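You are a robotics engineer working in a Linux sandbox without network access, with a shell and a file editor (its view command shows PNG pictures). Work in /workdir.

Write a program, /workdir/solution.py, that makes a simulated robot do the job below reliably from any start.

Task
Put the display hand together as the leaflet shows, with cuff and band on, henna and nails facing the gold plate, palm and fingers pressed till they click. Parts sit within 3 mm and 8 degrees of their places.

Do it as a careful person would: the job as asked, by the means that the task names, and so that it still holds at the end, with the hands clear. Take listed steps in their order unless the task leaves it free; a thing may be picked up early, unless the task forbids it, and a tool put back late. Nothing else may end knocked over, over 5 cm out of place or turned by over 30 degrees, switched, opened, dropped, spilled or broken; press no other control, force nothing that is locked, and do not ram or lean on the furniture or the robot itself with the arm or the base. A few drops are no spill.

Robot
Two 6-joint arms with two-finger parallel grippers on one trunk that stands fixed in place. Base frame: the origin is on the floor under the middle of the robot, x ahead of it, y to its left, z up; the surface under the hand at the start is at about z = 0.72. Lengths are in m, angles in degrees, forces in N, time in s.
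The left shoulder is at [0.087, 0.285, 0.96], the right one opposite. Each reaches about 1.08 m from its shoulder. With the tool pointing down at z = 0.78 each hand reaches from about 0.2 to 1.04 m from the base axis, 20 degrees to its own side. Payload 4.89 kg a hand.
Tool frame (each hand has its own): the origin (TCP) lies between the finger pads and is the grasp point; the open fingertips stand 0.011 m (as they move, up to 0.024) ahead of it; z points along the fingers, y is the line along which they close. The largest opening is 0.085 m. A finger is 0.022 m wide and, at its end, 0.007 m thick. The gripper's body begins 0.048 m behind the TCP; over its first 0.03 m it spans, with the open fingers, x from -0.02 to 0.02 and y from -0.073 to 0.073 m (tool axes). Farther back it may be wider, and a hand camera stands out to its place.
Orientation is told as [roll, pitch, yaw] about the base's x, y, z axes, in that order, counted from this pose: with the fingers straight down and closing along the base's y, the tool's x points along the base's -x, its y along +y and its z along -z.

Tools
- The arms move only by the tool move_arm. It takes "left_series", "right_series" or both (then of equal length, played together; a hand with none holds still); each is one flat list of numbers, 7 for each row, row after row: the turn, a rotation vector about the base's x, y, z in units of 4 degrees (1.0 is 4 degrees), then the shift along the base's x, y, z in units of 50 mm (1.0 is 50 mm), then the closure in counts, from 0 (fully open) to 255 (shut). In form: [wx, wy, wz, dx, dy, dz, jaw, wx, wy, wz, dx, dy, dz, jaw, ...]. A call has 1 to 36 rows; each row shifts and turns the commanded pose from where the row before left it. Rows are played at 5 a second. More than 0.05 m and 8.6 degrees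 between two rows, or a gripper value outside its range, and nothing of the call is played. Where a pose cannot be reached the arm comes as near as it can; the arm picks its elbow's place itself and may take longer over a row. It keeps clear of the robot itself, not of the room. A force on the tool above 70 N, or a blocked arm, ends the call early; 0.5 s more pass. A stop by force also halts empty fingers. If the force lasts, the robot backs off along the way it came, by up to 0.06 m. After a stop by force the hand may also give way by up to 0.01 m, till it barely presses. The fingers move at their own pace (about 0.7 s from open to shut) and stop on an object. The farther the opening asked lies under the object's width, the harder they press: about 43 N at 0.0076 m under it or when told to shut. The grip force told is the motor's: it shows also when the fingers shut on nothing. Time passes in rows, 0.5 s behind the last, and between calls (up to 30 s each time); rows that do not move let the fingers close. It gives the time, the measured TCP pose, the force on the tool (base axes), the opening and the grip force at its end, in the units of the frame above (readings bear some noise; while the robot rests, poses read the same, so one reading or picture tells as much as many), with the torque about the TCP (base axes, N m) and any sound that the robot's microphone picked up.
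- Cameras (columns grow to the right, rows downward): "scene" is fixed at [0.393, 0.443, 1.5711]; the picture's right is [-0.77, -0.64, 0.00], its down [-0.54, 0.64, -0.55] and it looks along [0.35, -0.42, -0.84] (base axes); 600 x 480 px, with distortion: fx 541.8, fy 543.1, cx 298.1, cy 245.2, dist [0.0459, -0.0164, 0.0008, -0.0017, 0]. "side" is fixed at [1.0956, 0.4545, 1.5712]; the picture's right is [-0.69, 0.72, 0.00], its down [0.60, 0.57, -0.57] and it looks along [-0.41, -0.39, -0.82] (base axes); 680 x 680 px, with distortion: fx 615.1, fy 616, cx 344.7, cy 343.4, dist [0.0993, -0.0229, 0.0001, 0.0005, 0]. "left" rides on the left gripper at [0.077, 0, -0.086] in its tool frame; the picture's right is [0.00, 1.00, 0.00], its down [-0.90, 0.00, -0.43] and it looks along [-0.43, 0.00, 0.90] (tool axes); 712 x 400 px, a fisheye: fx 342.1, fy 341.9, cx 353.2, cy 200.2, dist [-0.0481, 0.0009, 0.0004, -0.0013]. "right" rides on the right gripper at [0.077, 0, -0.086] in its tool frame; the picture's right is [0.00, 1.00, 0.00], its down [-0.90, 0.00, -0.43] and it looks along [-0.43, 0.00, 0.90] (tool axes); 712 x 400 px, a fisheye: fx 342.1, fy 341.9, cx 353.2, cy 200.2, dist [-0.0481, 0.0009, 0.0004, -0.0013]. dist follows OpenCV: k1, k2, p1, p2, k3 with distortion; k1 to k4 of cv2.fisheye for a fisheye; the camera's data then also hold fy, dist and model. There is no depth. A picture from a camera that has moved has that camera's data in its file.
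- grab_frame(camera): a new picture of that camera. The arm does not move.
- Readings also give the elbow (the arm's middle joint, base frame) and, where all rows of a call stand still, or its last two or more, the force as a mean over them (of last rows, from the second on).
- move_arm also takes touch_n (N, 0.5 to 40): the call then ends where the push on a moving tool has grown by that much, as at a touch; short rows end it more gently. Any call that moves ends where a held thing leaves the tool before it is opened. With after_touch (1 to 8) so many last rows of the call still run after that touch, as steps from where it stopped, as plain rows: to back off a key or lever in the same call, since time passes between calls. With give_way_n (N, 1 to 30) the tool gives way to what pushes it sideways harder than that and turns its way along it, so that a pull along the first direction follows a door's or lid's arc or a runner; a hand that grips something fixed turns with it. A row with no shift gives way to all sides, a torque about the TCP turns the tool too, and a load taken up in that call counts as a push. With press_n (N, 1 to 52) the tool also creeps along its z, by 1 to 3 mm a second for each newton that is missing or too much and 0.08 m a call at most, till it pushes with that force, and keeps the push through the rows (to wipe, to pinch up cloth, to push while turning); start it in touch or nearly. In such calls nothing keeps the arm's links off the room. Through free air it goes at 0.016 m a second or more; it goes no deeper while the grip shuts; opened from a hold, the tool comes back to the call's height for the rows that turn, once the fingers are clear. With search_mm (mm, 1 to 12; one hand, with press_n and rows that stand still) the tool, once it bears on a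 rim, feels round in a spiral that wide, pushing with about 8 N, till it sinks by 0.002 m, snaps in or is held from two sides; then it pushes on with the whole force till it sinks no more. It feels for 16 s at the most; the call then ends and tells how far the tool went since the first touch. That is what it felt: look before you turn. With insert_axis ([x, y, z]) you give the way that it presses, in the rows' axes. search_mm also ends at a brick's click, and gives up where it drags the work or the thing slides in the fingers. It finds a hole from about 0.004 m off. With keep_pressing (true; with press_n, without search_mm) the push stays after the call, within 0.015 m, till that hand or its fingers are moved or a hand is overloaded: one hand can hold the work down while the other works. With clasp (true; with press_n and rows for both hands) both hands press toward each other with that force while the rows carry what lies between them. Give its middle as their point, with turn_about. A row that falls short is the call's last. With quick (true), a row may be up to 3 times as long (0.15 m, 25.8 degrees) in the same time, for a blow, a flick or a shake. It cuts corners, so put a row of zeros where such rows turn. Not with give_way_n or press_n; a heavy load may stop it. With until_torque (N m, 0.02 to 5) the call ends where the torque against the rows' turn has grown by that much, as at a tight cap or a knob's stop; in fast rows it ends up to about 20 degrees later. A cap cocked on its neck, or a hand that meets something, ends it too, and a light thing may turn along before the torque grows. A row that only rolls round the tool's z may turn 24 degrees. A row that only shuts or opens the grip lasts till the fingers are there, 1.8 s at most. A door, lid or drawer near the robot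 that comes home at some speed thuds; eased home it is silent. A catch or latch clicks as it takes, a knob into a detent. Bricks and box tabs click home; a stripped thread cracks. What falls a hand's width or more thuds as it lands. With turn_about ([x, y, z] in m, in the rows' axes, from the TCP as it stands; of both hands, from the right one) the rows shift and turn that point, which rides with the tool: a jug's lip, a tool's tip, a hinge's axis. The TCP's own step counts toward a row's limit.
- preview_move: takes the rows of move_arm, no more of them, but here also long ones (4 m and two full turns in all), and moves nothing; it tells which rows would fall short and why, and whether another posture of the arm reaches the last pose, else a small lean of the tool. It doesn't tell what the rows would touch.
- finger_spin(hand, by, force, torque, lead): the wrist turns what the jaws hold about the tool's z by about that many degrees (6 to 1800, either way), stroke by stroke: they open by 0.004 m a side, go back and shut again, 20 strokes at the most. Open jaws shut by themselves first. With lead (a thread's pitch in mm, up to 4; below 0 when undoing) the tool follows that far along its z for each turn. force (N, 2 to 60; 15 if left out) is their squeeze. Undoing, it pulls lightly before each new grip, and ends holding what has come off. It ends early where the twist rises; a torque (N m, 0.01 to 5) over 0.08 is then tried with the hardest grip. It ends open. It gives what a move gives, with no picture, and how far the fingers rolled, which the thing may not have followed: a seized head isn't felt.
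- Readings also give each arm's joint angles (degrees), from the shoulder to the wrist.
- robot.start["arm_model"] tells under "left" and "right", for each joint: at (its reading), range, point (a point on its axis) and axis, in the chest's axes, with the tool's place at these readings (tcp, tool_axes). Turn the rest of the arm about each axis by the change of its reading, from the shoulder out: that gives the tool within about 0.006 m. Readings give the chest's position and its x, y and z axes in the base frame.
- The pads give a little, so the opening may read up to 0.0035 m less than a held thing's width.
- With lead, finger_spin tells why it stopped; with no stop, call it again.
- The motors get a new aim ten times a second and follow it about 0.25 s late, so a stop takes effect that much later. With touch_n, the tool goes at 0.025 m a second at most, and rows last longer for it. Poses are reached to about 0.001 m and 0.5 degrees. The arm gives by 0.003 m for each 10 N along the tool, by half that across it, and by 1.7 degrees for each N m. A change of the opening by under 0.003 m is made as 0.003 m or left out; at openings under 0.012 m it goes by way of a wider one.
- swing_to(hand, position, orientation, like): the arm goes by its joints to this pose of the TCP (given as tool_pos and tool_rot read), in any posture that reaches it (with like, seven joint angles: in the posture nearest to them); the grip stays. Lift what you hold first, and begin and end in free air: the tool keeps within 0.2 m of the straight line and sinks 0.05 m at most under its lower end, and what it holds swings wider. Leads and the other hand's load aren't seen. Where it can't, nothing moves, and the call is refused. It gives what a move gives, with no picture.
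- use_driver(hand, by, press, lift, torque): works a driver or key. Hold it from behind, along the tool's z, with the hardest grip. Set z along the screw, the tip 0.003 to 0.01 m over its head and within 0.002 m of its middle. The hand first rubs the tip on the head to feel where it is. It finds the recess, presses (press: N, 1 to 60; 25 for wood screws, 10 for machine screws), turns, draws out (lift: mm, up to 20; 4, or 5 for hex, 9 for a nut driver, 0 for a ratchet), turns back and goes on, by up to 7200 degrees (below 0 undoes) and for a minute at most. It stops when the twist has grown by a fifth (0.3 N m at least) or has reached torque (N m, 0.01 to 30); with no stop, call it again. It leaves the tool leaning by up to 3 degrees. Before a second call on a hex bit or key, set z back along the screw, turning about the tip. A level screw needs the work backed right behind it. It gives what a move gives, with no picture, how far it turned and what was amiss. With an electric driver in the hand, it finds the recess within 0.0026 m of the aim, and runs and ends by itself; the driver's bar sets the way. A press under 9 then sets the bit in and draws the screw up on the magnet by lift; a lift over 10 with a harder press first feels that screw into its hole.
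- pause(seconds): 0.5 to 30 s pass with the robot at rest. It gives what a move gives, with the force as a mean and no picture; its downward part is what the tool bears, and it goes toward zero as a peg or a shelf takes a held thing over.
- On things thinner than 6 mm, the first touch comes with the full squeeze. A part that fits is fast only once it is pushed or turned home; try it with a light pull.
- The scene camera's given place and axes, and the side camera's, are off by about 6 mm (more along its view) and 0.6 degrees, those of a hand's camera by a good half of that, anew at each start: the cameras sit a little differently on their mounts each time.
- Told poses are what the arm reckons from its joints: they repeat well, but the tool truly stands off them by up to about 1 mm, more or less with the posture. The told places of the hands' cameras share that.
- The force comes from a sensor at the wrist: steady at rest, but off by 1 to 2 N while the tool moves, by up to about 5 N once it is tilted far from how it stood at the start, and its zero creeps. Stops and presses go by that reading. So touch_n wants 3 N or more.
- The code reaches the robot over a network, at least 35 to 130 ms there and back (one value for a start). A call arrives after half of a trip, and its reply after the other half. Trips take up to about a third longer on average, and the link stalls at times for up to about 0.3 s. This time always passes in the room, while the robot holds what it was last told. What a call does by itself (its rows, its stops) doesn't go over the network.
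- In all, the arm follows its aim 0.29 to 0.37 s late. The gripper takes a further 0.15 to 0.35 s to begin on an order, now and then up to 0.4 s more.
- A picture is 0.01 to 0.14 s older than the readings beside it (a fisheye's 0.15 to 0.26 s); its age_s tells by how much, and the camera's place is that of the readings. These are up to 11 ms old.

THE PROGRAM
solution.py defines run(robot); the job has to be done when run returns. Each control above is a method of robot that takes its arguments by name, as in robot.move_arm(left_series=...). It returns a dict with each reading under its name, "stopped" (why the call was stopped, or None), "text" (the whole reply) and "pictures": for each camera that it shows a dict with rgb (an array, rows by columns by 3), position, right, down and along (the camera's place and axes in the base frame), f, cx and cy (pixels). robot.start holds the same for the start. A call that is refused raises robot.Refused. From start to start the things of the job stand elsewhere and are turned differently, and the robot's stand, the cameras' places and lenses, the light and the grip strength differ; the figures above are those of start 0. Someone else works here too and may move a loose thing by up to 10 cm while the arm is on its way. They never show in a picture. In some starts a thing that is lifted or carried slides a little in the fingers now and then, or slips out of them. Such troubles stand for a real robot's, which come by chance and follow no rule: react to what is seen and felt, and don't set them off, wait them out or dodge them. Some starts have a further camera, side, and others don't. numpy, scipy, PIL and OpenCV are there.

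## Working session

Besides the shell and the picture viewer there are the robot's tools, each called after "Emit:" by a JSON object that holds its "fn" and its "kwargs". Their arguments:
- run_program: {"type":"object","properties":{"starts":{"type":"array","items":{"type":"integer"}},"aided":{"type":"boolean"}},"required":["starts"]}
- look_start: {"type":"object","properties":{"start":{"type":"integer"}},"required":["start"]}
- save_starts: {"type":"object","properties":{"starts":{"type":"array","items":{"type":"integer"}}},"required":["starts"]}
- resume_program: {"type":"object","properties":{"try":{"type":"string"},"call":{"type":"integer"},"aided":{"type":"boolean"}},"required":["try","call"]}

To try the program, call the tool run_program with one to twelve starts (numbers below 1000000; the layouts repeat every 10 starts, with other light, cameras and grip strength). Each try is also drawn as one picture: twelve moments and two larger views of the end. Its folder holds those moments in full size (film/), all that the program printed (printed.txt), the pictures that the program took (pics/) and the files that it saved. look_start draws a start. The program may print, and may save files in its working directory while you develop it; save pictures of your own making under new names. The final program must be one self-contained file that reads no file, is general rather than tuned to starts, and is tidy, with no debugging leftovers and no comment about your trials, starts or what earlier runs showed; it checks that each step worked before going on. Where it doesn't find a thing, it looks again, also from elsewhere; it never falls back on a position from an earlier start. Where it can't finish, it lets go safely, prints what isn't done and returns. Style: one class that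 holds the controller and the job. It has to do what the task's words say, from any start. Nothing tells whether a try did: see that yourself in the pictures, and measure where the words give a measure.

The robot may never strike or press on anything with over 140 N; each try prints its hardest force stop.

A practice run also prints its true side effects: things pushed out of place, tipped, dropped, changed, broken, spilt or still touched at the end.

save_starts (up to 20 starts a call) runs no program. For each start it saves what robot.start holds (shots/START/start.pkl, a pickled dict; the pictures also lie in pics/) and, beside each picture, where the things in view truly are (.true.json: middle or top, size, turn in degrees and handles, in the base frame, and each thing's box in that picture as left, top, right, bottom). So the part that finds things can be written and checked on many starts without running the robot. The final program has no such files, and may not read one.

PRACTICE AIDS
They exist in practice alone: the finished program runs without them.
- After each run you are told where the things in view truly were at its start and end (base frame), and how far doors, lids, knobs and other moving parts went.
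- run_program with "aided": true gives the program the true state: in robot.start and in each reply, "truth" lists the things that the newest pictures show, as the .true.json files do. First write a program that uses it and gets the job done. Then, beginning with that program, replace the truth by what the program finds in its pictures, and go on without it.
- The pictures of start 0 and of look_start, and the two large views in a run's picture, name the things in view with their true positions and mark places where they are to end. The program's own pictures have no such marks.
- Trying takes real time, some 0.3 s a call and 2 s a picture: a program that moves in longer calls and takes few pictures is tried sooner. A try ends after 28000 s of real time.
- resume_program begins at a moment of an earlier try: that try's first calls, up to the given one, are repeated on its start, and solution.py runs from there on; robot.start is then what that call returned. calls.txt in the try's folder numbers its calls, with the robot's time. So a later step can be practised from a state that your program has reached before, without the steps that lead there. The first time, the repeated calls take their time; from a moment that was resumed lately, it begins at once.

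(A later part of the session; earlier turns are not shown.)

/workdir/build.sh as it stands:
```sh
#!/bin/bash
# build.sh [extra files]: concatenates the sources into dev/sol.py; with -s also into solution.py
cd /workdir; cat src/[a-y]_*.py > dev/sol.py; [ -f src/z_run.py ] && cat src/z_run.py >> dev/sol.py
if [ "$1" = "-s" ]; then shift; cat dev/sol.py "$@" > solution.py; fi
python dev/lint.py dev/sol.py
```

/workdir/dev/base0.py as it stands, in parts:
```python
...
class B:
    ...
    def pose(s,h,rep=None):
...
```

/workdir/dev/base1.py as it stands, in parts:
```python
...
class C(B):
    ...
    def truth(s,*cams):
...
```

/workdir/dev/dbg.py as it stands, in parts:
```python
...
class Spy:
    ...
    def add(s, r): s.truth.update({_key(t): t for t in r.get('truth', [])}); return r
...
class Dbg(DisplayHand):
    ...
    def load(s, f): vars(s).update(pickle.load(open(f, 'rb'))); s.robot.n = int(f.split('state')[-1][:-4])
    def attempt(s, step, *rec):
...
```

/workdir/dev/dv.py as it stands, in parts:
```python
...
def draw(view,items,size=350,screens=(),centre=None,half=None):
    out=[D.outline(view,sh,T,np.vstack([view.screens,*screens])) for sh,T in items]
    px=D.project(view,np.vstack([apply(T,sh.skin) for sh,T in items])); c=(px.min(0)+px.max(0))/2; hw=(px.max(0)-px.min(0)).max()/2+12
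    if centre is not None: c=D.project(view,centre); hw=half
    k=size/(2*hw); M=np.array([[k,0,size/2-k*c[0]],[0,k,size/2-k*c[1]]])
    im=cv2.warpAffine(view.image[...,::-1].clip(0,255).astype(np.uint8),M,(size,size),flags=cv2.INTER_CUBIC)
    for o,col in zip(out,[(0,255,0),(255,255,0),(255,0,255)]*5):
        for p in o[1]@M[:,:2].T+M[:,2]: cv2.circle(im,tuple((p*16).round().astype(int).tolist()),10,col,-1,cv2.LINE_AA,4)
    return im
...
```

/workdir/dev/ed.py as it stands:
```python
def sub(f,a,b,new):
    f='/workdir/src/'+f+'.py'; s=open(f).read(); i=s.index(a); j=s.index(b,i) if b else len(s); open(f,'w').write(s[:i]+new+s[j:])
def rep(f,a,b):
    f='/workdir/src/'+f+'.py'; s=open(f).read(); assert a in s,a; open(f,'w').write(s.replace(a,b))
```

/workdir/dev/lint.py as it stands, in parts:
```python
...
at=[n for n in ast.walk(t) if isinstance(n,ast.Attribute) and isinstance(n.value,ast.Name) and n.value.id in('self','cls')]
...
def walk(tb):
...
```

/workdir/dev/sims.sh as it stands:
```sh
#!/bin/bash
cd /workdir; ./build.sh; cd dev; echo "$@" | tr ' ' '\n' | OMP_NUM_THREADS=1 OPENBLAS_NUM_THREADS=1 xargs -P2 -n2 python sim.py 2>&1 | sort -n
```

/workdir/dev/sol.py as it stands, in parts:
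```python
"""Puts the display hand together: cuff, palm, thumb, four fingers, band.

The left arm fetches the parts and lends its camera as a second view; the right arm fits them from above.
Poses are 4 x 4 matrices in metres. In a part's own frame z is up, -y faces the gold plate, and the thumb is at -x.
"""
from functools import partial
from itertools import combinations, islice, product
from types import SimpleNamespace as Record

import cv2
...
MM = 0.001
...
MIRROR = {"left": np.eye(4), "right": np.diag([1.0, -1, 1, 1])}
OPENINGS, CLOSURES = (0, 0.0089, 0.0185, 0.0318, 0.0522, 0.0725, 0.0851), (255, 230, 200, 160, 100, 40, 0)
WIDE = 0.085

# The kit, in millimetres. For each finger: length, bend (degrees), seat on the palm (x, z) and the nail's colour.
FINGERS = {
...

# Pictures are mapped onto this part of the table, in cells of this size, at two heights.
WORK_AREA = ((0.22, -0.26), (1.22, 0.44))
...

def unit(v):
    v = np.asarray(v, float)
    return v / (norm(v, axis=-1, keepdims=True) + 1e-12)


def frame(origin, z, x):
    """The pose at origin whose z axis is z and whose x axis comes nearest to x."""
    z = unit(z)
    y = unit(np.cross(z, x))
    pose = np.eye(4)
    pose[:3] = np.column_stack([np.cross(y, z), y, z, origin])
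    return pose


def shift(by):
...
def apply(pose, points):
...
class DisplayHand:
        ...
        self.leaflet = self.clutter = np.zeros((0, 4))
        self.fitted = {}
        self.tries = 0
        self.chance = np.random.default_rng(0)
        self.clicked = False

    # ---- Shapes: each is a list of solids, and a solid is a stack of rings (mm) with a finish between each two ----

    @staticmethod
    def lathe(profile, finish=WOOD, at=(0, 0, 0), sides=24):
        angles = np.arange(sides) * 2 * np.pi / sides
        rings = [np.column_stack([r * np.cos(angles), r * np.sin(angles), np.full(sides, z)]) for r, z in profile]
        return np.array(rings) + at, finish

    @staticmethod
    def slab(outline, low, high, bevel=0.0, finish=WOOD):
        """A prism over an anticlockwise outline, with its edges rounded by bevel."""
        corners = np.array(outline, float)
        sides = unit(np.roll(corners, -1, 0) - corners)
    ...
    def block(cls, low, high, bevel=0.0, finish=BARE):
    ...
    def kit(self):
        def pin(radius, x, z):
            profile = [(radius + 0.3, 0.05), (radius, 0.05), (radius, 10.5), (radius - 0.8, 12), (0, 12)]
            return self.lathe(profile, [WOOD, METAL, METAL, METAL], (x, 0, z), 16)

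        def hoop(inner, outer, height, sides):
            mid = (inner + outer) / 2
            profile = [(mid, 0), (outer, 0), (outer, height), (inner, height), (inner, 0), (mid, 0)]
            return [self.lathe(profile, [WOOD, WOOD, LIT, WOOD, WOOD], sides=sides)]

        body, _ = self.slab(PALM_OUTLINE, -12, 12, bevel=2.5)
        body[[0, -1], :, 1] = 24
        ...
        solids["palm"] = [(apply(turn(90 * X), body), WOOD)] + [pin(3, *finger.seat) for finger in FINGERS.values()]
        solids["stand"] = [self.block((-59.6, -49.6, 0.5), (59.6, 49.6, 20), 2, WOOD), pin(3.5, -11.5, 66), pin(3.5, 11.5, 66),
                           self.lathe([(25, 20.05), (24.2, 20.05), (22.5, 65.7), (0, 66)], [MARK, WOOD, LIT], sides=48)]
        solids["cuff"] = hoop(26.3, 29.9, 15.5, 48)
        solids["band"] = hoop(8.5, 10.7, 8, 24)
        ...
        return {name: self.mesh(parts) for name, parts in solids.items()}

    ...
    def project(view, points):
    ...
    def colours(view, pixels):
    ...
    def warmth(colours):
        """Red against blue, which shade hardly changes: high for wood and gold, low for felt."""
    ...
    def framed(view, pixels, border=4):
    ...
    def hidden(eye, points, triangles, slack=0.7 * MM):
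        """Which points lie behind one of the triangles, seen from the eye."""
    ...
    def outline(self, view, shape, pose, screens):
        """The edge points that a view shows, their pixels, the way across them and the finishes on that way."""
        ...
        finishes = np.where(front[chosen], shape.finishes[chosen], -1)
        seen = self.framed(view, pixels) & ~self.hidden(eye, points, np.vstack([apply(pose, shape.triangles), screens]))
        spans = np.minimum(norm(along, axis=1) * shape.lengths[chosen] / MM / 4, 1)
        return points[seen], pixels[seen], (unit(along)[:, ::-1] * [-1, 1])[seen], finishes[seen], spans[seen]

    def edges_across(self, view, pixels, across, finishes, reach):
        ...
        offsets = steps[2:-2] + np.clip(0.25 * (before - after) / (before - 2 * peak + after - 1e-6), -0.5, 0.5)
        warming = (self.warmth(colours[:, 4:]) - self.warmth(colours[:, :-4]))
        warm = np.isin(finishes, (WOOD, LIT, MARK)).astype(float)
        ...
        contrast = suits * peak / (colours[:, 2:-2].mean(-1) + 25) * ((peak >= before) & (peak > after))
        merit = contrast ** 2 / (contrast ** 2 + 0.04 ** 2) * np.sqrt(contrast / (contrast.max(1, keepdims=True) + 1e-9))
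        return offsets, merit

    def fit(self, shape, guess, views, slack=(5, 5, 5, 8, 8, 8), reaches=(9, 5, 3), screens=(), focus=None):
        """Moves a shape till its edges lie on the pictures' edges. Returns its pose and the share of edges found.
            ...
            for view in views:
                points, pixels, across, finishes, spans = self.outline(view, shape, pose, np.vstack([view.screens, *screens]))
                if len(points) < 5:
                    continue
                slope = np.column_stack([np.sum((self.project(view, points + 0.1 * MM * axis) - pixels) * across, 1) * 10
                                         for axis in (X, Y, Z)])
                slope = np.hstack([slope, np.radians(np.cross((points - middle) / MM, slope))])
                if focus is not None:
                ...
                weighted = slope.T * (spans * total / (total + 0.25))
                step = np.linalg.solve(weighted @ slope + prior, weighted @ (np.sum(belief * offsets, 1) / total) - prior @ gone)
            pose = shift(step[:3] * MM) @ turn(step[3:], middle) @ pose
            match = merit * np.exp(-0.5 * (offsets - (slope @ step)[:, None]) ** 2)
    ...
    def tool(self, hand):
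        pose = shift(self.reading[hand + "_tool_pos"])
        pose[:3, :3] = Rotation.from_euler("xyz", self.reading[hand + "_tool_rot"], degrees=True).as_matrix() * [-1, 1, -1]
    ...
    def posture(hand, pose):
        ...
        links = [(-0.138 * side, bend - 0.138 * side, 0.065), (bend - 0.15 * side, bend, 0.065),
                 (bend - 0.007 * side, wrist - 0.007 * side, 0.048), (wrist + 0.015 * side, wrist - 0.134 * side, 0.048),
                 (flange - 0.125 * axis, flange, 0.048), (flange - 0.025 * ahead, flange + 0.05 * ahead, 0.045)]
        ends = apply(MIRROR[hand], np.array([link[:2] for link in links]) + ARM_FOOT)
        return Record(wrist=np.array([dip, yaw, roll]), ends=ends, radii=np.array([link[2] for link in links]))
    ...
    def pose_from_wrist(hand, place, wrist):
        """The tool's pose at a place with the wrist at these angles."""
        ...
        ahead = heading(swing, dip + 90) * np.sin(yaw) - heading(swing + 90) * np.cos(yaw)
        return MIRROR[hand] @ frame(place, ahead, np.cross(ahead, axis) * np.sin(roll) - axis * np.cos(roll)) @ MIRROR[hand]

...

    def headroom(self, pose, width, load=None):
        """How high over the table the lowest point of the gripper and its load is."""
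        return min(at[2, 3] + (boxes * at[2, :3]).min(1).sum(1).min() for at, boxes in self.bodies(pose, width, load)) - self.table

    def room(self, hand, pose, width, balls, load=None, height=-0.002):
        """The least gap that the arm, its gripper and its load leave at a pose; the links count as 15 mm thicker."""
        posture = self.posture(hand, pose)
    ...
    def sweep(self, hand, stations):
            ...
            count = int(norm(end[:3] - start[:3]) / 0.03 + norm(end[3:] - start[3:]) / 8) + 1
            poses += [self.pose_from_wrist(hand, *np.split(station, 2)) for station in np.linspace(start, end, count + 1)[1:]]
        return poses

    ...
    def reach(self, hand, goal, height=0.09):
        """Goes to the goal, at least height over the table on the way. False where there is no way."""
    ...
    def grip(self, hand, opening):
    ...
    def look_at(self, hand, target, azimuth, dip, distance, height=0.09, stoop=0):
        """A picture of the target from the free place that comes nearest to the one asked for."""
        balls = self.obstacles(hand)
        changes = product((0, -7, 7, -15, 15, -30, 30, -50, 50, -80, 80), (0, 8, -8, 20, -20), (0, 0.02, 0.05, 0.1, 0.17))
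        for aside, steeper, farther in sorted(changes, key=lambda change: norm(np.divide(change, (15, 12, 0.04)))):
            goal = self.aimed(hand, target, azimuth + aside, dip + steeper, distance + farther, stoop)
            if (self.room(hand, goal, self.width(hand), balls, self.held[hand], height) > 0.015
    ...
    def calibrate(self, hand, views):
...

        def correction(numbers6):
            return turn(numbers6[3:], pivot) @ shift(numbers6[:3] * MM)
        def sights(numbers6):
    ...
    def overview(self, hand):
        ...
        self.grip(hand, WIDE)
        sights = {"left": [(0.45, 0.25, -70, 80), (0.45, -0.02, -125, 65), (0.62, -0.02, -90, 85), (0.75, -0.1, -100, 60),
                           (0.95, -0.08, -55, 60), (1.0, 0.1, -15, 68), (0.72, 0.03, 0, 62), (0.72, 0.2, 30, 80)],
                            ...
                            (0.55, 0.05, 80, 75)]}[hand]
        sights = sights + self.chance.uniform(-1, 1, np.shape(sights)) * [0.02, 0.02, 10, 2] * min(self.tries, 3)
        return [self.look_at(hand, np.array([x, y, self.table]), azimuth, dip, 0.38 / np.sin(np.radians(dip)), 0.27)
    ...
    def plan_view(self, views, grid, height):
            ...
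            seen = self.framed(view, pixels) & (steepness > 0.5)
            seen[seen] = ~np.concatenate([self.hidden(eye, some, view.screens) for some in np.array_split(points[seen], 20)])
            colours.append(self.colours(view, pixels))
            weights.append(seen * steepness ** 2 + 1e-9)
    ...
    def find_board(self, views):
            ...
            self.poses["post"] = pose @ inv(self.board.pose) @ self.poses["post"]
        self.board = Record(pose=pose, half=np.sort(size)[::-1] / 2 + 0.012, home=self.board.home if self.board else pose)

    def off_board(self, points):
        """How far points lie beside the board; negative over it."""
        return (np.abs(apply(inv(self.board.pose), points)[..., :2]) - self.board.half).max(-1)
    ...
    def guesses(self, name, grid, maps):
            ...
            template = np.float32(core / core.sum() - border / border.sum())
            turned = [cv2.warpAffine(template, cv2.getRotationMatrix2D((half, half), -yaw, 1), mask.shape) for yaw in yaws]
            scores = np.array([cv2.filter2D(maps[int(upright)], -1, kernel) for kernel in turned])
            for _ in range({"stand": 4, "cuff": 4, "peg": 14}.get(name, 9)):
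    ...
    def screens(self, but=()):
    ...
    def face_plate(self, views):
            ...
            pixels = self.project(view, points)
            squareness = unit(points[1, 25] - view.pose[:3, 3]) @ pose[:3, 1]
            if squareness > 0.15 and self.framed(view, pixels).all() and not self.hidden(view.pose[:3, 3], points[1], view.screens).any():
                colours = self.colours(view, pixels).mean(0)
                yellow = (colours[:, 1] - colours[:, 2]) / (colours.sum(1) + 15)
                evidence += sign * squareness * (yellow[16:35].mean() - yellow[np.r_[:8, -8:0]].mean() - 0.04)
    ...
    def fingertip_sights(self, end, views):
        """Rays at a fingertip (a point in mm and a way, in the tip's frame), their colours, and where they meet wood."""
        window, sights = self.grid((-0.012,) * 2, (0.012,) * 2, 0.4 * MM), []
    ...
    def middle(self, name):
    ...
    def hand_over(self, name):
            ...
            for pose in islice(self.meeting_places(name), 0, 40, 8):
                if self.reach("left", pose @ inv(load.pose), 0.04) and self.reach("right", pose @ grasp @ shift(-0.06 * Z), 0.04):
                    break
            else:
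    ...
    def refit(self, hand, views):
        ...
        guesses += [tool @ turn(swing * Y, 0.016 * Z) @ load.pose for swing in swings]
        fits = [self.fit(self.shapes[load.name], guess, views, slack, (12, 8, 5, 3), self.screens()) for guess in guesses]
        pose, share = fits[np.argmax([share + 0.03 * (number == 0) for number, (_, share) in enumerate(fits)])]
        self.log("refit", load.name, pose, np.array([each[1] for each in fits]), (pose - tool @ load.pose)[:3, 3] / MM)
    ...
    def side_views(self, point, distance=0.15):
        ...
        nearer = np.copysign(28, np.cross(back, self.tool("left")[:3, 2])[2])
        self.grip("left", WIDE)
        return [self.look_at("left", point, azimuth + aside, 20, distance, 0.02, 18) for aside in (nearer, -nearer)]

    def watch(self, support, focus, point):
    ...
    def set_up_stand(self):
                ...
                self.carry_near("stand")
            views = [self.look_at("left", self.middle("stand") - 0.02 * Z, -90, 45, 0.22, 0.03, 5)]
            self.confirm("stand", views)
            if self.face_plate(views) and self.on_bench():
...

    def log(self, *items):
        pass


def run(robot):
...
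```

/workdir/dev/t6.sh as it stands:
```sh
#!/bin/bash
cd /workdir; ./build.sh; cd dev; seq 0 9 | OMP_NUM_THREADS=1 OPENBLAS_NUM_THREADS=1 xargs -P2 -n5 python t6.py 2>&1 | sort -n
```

```bash
cd /workdir/dev && python - <<'E'
from ed import *
sub('a_head','"""Puts','from functools','''"""Puts the display hand together: cuff, palm, thumb, four fingers, band.

The hand cameras calibrate themselves, and parts are found and measured by fitting their shapes to the pictures'
edges. The left arm sets the stand where both arms reach it, fetches the parts and watches from the side; the right
arm fits them from above and presses them home. After any trouble the table is surveyed anew and the step repeated.

Poses are 4 x 4 matrices in metres. In a part's own frame z is up, -y faces the gold plate, and the thumb is at -x.
"""
''')
sub('a_head','# The kit, in','def unit','''# The kit's shapes in mm. A finger has a length, a bend, a seat on the palm (x, z) and a hue of its nail (degrees).
FINGERS = {
    "thumb": Record(length=59, bend=20, seat=(-56, 30), nail=-15),
    "index": Record(length=73, bend=0, seat=(-31.5, 78), nail=15),
    "middle": Record(length=82, bend=0, seat=(-10.5, 78), nail=165),
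    "ring": Record(length=76, bend=0, seat=(10.5, 78), nail=65),
    "little": Record(length=61, bend=0, seat=(31.5, 78), nail=55),
}
PARTS = ("cuff", "palm", *FINGERS, "band")
PALM_OUTLINE = [(23, 0), (36, 18), (43, 46), (43, 78), (-43, 78),
                (-43, 30), (-67.5, 30), (-65.8, 19), (-42, 7), (-23, 0)]
NAIL_SIZE, NAIL_PLACE = (5.55, 3, 9.5), (0, -4.45, 0.25)
WOOD_HUE = (0.12, -0.2)
BARE, WOOD, MARK, METAL, LIT = range(5)

# How wide things are in the jaws; how high (mm) an upright one is pinched, and how far the pads reach below that.
WIDTHS = {"stand": 0.0467, "cuff": 0.06, "band": 0.0215, "post": 0.02, "palm": 0.024, "collar": 0.018, "shaft": 0.015}
HOLDS = {"stand": (53, 13), "palm": (62, 15), "cuff": (9, 7), "band": (4.5, 3.3), "post": (-4, 4)}

# The height of the board's felt, of the band's post on it, and of a part that hangs over its support to be measured.
FELT, POST, HOVER = 0.007, 0.01, 0.016

# Both arms work well on the stand near BENCH, and on a loose part near SHELF.
BENCH, SHELF = (0.46, 0.27), (0.56, 0.1)

# Pictures are mapped onto this part of the table, in cells of this size, at two heights.
WORK_AREA = ((0.22, -0.26), (1.22, 0.44))
CELL = 0.002
SLICES = (0.013, 0.05)


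''')
sub('c_shapes','        solids["stand"] =','        solids["cuff"]','''        wrist = self.lathe([(25, 20.05), (24.2, 20.05), (22.5, 65.7), (0, 66)], [MARK, WOOD, LIT], sides=48)
        base = self.block((-59.6, -49.6, 0.5), (59.6, 49.6, 20), 2, WOOD)
        solids["stand"] = [base, wrist, pin(3.5, -11.5, 66), pin(3.5, 11.5, 66)]
''')
rep('d_vision','''        merit = contrast ** 2 / (contrast ** 2 + 0.04 ** 2) * np.sqrt(contrast / (contrast.max(1, keepdims=True) + 1e-9))
        return offsets, merit
''','''        rank = contrast / (contrast.max(1, keepdims=True) + 1e-9)
        return offsets, contrast ** 2 / (contrast ** 2 + 0.04 ** 2) * np.sqrt(rank)
''')
rep('d_vision','''        warming = (self.warmth(colours[:, 4:]) - self.warmth(colours[:, :-4]))''','''        warming = self.warmth(colours[:, 4:]) - self.warmth(colours[:, :-4])''')
rep('d_vision','self.outline(view, shape, pose, np.vstack([view.screens, *screens]))','self.outline(view, shape, pose, screens)')
rep('d_vision','''        seen = self.framed(view, pixels) & ~self.hidden(eye, points, np.vstack([apply(pose, shape.triangles), screens]))
''','''        triangles = np.vstack([apply(pose, shape.triangles), view.screens, *screens])
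        seen = self.framed(view, pixels) & ~self.hidden(eye, points, triangles)
''')
sub('d_vision','                slope = np.column_stack','                slope = np.hstack','''                drifts = [(self.project(view, points + 0.1 * MM * axis) - pixels) / 0.1 for axis in (X, Y, Z)]
                slope = np.sum(drifts * across, 2).T
''')
sub('d_vision','                step = np.linalg.solve','            pose = shift(step','''                pull = weighted @ (np.sum(belief * offsets, 1) / total)
                step = np.linalg.solve(weighted @ slope + prior, pull - prior @ gone)
''')
sub('e_motion','        pose = shift(self.reading','        return pose','''        pose, angles = shift(self.reading[hand + "_tool_pos"]), self.reading[hand + "_tool_rot"]
        pose[:3, :3] = Rotation.from_euler("xyz", angles, degrees=True).as_matrix() * [-1, 1, -1]
''')
sub('e_motion','    def headroom','    def room','''    def headroom(self, pose, width, load=None):
        """How high over the table the lowest point of the gripper and its load is."""
        bodies = self.bodies(pose, width, load)
        return min(at[2, 3] + (boxes * at[2, :3]).min(1).sum(1).min() for at, boxes in bodies) - self.table

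''')
sub('e_motion','            poses += [self.pose_from_wrist','        return poses','''            between = np.linspace(start, end, count + 1)[1:]
            poses += [self.pose_from_wrist(hand, *np.split(station, 2)) for station in between]
''')
sub('e_motion','        return MIRROR[hand] @ frame(place, ahead','\n    @staticmethod\n    def balls','''        across = np.cross(ahead, axis) * np.sin(roll) - axis * np.cos(roll)
        return MIRROR[hand] @ frame(place, ahead, across) @ MIRROR[hand]
''')
rep('e_motion','''                 (bend - 0.007 * side, wrist - 0.007 * side, 0.048), (wrist + 0.015 * side, wrist - 0.134 * side, 0.048),
''','''                 (bend - 0.007 * side, wrist - 0.007 * side, 0.048),
                 (wrist + 0.015 * side, wrist - 0.134 * side, 0.048),
''')
rep('g_look','''        changes = product((0, -7, 7, -15, 15, -30, 30, -50, 50, -80, 80), (0, 8, -8, 20, -20), (0, 0.02, 0.05, 0.1, 0.17))
''','''        changes = product((0, -7, 7, -15, 15, -30, 30, -50, 50, -80, 80), (0, 8, -8, 20, -20),
                          (0, 0.02, 0.05, 0.1, 0.17))
''')
sub('g_look','        sights = {"left"','        sights = sights +','''        sights = np.array(SIGHTS[hand])
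''')
rep('g_look','sights = sights + self.chance.uniform(-1, 1, np.shape(sights))','sights += self.chance.uniform(-1, 1, sights.shape)')
rep('a_head','''# Pictures are mapped''','''# The spots of the table that each camera looks at for an overview: x, y, and the azimuth and dip of its view.
SIGHTS = {
    "left": [(0.45, 0.25, -70, 80), (0.45, -0.02, -125, 65), (0.62, -0.02, -90, 85), (0.75, -0.1, -100, 60),
             (0.95, -0.08, -55, 60), (1.0, 0.1, -15, 68), (0.72, 0.03, 0, 62), (0.72, 0.2, 30, 80)],
    "right": [(0.7, -0.05, 10, 55), (0.7, -0.15, -40, 55), (0.65, -0.12, -85, 65), (0.6, 0, 0, 85),
              (0.55, 0.05, 80, 75)],
}

# Pictures are mapped''')
s=open('../src/g_look.py').read().replace('numbers6','change'); open('../src/g_look.py','w').write(s)
sub('h_find','            seen[seen] = ~np.concatenate','            colours.append','''            batches = np.array_split(points[seen], 20)
            seen[seen] = ~np.concatenate([self.hidden(eye, batch, view.screens) for batch in batches])
''')
sub('h_find','        self.board = Record(pose=pose','\n    def off_board','''        home = self.board.home if self.board else pose
        self.board = Record(pose=pose, half=np.sort(size)[::-1] / 2 + 0.012, home=home)
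''')
sub('h_find','            turned = [cv2.warpAffine','            scores = np.array','''            turns = [cv2.getRotationMatrix2D((half, half), -yaw, 1) for yaw in yaws]
            turned = [cv2.warpAffine(template, matrix, mask.shape) for matrix in turns]
''')
sub('h_find','            squareness = unit(points','                colours = self.colours(view, pixels).mean(0)','''            squareness = unit(points[1, 25] - view.pose[:3, 3]) @ pose[:3, 1]
            covered = self.hidden(view.pose[:3, 3], points[1], view.screens).any()
            if squareness > 0.15 and self.framed(view, pixels).all() and not covered:
''')
rep('h_find','"""Rays at a fingertip (a point in mm and a way, in the tip\'s frame), their colours, and where they meet wood."""','"""Rays at a fingertip (point in mm and way, in the tip\'s frame), their colours and where they meet wood."""')
rep('i_handle','''                if self.reach("left", pose @ inv(load.pose), 0.04) and self.reach("right", pose @ grasp @ shift(-0.06 * Z), 0.04):
''','''                if (self.reach("left", pose @ inv(load.pose), 0.04)
                        and self.reach("right", pose @ grasp @ shift(-0.06 * Z), 0.04)):
''')
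rep('i_handle','''        fits = [self.fit(self.shapes[load.name], guess, views, slack, (12, 8, 5, 3), self.screens()) for guess in guesses]
''','''        shape, screens = self.shapes[load.name], self.screens()
        fits = [self.fit(shape, guess, views, slack, (12, 8, 5, 3), screens) for guess in guesses]
''')
rep('k_job','''            views = [self.look_at("left", self.middle("stand") - 0.02 * Z, -90, 45, 0.22, 0.03, 5)]
''','''            self.grip("left", WIDE)
            views = [self.look_at("left", self.middle("stand") - 0.02 * Z, -90, 45, 0.22, 0.03, 10)]
''')
s=open('dv.py').read().replace('D.outline(view,sh,T,np.vstack([view.screens,*screens]))','D.outline(view,sh,T,screens)'); open('dv.py','w').write(s)
E
cd /workdir; cat > dev/final.py <<'E'
"""Writes the final program (dev/sol.py without the log calls) to the given path and lints it."""
import re,sys,ast
s=open('/workdir/dev/sol.py').read()
s=s.replace('\n    def log(self, *items):\n        pass\n','')
s=re.sub(r'^ *self\.log\(.*\)\n','',s,flags=re.M)
open(sys.argv[1],'w').write(s)
t=ast.parse(s)
for f in ast.walk(t):
    if isinstance(f,ast.FunctionDef):
        st={n.id for n in ast.walk(f) if isinstance(n,ast.Name) and isinstance(n.ctx,ast.Store)}|{a.arg for a in f.args.args}
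        ld={n.id for n in ast.walk(f) if isinstance(n,ast.Name) and isinstance(n.ctx,ast.Load)}
        if st-ld-{'_'}: print(f.name,'unused',st-ld-{'_'})
print(len(s.split('\n')),'lines', 'log' if '.log("' in s else '')
E
./build.sh; python dev/final.py /tmp/final.py; python dev/lint.py /tmp/final.py x; cat dev/sim.py
```

```text
hand_over unused {'agreement'}
1622 lines 
unused {'__init__'}
long []
"""Kinematic dry run of the planner on the surveyed layouts."""
from dv import *
from plan import plan
class Sim(DisplayHand):
    def init(s,verbose):
        s.robot=Record(Refused=KeyError); s.verbose=verbose; s.fitted={}; s.board.home=s.board.pose; s.T={h:frame((.6,y,1.08),-Z,-X) for h,y in zip(HANDS,(.4,-.2))}; s.W=dict.fromkeys(HANDS,WIDE); s.reading={'stopped':None}; s.out=[]; s.sync(); s.nrows=0; s.closure=dict.fromkeys(HANDS,0.)
    def sync(s):
        for h in HANDS:
            p=s.posture(h,s.T[h])
            if p: s.reading[h+'_joint angles']=[0,p.wrist[0],0,0,0,*p.wrist[1:]]
            else: s.out.append('!nopost-'+h)
    def tool(s,h): return s.T[h].copy()
    def width(s,h): return s.W[h]
    def force(s,h): return np.zeros(3)
    def call(s,*a,**k): pass
    def play(s,h,rows,**g):
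        for r in rows: s.T[h]=shift(np.array(r[3:6])*.05)@turn(np.array(r[:3])*4,s.T[h][:3,3])@s.T[h]
        s.nrows+=len(rows); s.sync(); return True
    def allowed(s,h,p): return True
    def grip(s,h,o): s.W[h]=min(o,WIDE); s.clicked|=bool(o==0 and s.pressing)
    pressing=False
    def press_home(s,n): s.pressing=True; super().press_home(n); s.pressing=False
    def take_hold(s,h,n,pose,w): s.W[h]=w; s.held[h]=Record(name=n,pose=inv(s.T[h])@pose,width=w)
    def look(s,h): return Record(pose=s.T[h]@s.mounts[h],screens=np.zeros((0,3,3)))
    def confirm(s,n,v): pass
    def face_plate(s,v): return True
    def fit(s,sh,g,*a,**k): return g,1
    rolled=()
    def face_nail(s,n,p,v):
        if n not in s.rolled and n not in ('thumb','middle'): s.rolled=(*s.rolled,n); p=p@turn(s.chance.uniform(-180,180)*Z)
        return p,1
    def survey(s,v=None): pass
    def first_look(s): pass
    def side_views(s,*a):
        V=super().side_views(*a); ang=np.degrees(np.arccos(unit(V[0].pose[:2,2])@unit(V[1].pose[:2,2])))
        if ang<48: s.out.append(f'!angle{ang:.0f}')
        return V
    def set_down(s,h,g): n=s.held[h].name; super().set_down(h,g); s.poses[n]=g; s.out.append(f'@{g[0,3]:.2f},{g[1,3]:.2f}')
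    def strokes(s,n): s.cur=n; return super().strokes(n)
    def drag(s,pose,way): s.out.append(f'drag-{s.cur}{(way[:2]/MM).round()}lean{np.degrees(np.arccos(-pose[2,2])):.0f}'); super().drag(pose,way); s.poses[s.cur]=shift(way)@s.poses[s.cur]
    def pull_board(s):
        super().pull_board(); M=shift(-(0.042 - norm((s.board.pose - s.board.home)[:3, 3]))*heading(-27)); s.out.append('PULL')
        for n in s.poses:
            if s.off_board(s.middle(n))<0: s.poses[n]=M@s.poses[n]
        s.pegs=[M@p for p in s.pegs]; s.board.pose=M@s.board.pose
    def pick(s,h,n,g): s.out.append(f'{h[0]}:{n}({np.degrees(np.arccos(-g.pose[2,2].clip(-1,1))):.0f},{g.gap/MM:.0f})'); super().pick(h,n,g)
    shove=None
    def mount(s,n):
        if s.shove and s.shove[0]==n: s.withdraw(); s.poses['stand']=shift(s.shove[1])@s.poses['stand']@turn(s.shove[2]*Z); s.out.append(f'SHOVE-{n}{(s.shove[1][:2]/MM).round()}{s.shove[2]:.0f}'); s.shove=None
        super().mount(n)
    def log(s,*a):
        if a[0]=='TROUBLE': s.out.append('!!'+str(a[1])); s.verbose and __import__('traceback').print_exc(limit=-4)
import sol; sol.TRIES=2; sol.print=lambda *a:0
def why(d,h,pose,w,but):
    out={}
    for n in [*d.poses,'clutter','pegs']:
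        if n in but: continue
        b=d.clutter if n=='clutter' else d.balls(np.vstack([apply(p,d.shapes['peg'].skin) for p in d.pegs])) if n=='pegs' else d.balls(apply(d.poses[n],d.shapes[n].skin))
        g=d.room(h,pose,w,b)
        if g<.004: out[n]=(round(g/MM,1),round(d.box_gap(pose,d.gripper_boxes(w),b)/MM,1))
    return {k:tuple(map(float,v)) for k,v in out.items()}
if __name__=='__main__':
  for k in map(int,sys.argv[1:]):
    d,S,T=pickle.load(open(f'/tmp/sv{k%10}.pkl','rb')); d.__class__=Sim; d.shapes=D.shapes; d.init(len(sys.argv)==2); d.chance=np.random.default_rng(k); t0=time.time()
    if k>=1000: d.shove=(PARTS[d.chance.integers(0,5)],.1*heading(d.chance.uniform(-25,205)),d.chance.uniform(-20,20))
    elif k>=10:
        for n in ('stand',*PARTS):
            if n in ('band','middle') or d.chance.random()<.5: continue
            for _ in range(30):
                P=shift(d.chance.uniform(.03,.1)*heading(d.chance.uniform(0,360)))@turn(d.chance.uniform(-40,40)*Z,d.middle(n))@d.poses[n]; sk=apply(P,d.shapes[n].skin)
                if cKDTree(d.things([n])[:,:2]).query(sk[:,:2])[0].min()>.005 and np.ptp(d.level(sk))==0 and sk[:,0].max()<1.14:
                    P=shift(sk.mean(0)*[1,1,0]+d.level(sk[0])*Z)@d.levelled(n,P); d.poses[n]=P; break
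    im=plan(d); d.run(); print(k,len(d.fitted),f'{time.time()-t0:.0f}s',d.nrows,' '.join(d.out),flush=True); show([im,plan(d)],2,'c')
```

```bash
cd /workdir && python - <<'E'
import glob,re
for d in sorted(glob.glob('runs/02[0-3]*')):
    try: L=open(d+'/log.txt').read().split('\n')
    except: continue
    C=[l.split() for l in open(d+'/calls.txt') if l[0].isdigit()]
    T={int(c[0]):(float(c[1]),c[3]) for c in C}
    for i,l in enumerate(L):
        if 'slipped' in l:
            h=[x for x in L[:i] if ' hold ' in x][-1]; a,b=int(h.split()[0]),int(l.split()[0])
            print(d[5:],l.split()[4],l.split()[-2],[(T[k][1][:4],round(T[k][0]-T[a][0],1)) for k in range(a+1,b+1) if T[k][1][:4]!='prev'])
E
head -5 runs/023_start32/calls.txt
```

```text
021_start5 stand left [('move', 2.1), ('move', 8.8)]
021_start6 cuff left [('move', 2.1), ('move', 4.0)]
022_start26 ring left [('move', 1.9)]
022_start26 cuff left [('move', 2.2), ('move', 7.7)]
022_start26 index left [('move', 2.3)]
022_start26 index left [('move', 2.1), ('move', 4.3), ('move', 8.2)]
022_start26 little left [('move', 2.1), ('move', 4.3), ('move', 7.2)]
022_start27 index left [('move', 2.1), ('move', 4.2), ('move', 8.6)]
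022_start28 cuff right [('move', 2.1), ('move', 4.7)]
022_start28 cuff right [('move', 2.2), ('move', 4.1)]
023_start32 stand left [('move', 2.2), ('move', 4.0)]
023_start32 index right [('move', 1.9), ('move', 3.7), ('move', 10.4), ('move', 14.1)]
023_start32 middle right [('move', 2.2), ('move', 4.9)]
023_start34 band left [('move', 2.2), ('move', 8.4)]
023_start39 stand left [('move', 2.1), ('move', 3.6)]
023_start39 thumb left [('move', 2.1), ('move', 4.2), ('move', 6.7)]
023_start39 little right [('move', 1.9), ('move', 3.6), ('move', 10.2), ('move', 13.7)]
023_start39 band right [('move', 2.1), ('move', 4.0)]
1 1.2 s pause
2 2.2 s move_arm
3 3.8 s move_arm
4 3.9 s preview_move
5 7.6 s move_arm
```

```bash
cd /workdir && cat > dev/drop.py <<'E'
class Drop(Dbg):
    """Practice only: lets parts fall at random points of their carries, to exercise the recovery."""
    dice = None; dropped = set()
    def take_hold(s, hand, name, pose, width):
        super().take_hold(hand, name, pose, width)
        if Drop.dice is None: Drop.dice = np.random.default_rng(int(abs(s.corrections['left'][0, 3]) * 1e9))
        if name not in ('post', 'stand') and name not in Drop.dropped and Drop.dice.random() < {'left': .2, 'right': .85}[hand]:
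            s.held[hand].share = Drop.dice.uniform(0.25, 1.1)
    def play(s, hand, rows, **guard):
        load = s.held[hand]
        if load and hasattr(load, 'share') and not guard and norm(np.sum(rows, 0)[3:5]) * .05 > .06:
            i = min(int(load.share * len(rows)), len(rows) - 1); Drop.dropped.add(load.name)
            jaw = float(np.interp(load.width + .008, OPENINGS, CLOSURES).round())
            rows = (rows + [[0] * 7] * 3)[:i + 3]; rows = rows[:i] + [[*r[:6], jaw] for r in rows[i:]]
            super().play(hand, rows); s.log('DROP', load.name, hand, load.share, s.tool(hand)[:3, 3])
            return super().play(hand, [[0] * 6 + [255]] * 6)
        return super().play(hand, rows, **guard)
    def survey(s, views=None):
        try: super().survey(views)
        finally:
            for n in PARTS:
                t = s.robot.truth.get(n)
                if n not in s.fitted and t and (n not in s.poses or norm(s.middle(n) - t['centre']) > .004): s.log('MISSED', n, n in s.poses, t['centre'], t.get('tilt'))
    def run(s):
        rec = (s.free_hands, s.withdraw, s.survey)
        if not (s.attempt(s.first_look, *rec) and s.attempt(s.lay_out, *rec)): return
        for n in PARTS:
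            if not s.attempt(partial(s.mount, n), *rec):
                print('FAILED', n); s.attempt(s.free_hands); s.clicked = False
                if n == 'palm': break
        s.attempt(s.withdraw, s.free_hands)
TRIES = 4
_print = print
def print(*a, **k):
    if k or 'Trouble' not in str(a[0]): _print(*a, **k)
def run(robot): Drop(Spy(robot)).run()
E
./build.sh -s dev/dbg.py dev/drop.py && timeout 500 dev/t6.sh | cut -c1-200 && dev/sims.sh 0 5 | cut -c1-200; ./build.sh -s dev/dbg.py dev/drop.py
```

```text
0 10 22.8s 1.9 yaw 0.0 8
1 10 23.1s 1.7 yaw 0.0 7
2 10 23.5s 1.6 yaw 0.0 7
3 10 23.1s 1.6 yaw 0.0 6
4 10 22.8s 1.3 yaw 0.0 7
5 10 22.6s 1.8 yaw 0.0 7
6 10 21.7s 2.0 yaw 0.0 7
7 10 22.7s 2.5 yaw 0.0 7
8 10 22.6s 2.6 yaw 0.0 7
9 10 22.4s 2.2 yaw 0.0 7
0 8 15s 3120 l:index(29,1) @0.34,0.07 l:stand(0,48) @0.46,0.29 l:band(38,10) @0.58,0.03 l:cuff(10,25) @0.70,0.09 r:cuff(0,33) l:palm(10,22) l:thumb(0,8) l:index(2,50) r:middle(0,43) l:ring(4,4) @0.71,
5 8 19s 3167 l:index(8,5) @0.34,0.15 l:stand(0,43) @0.46,0.27 l:band(38,43) @0.58,0.03 l:cuff(10,50) @0.72,0.07 r:cuff(0,48) PULL drag-palm[-120.    0.]lean50 drag-palm[-104.   60.]lean35 l:palm(1,50)
```

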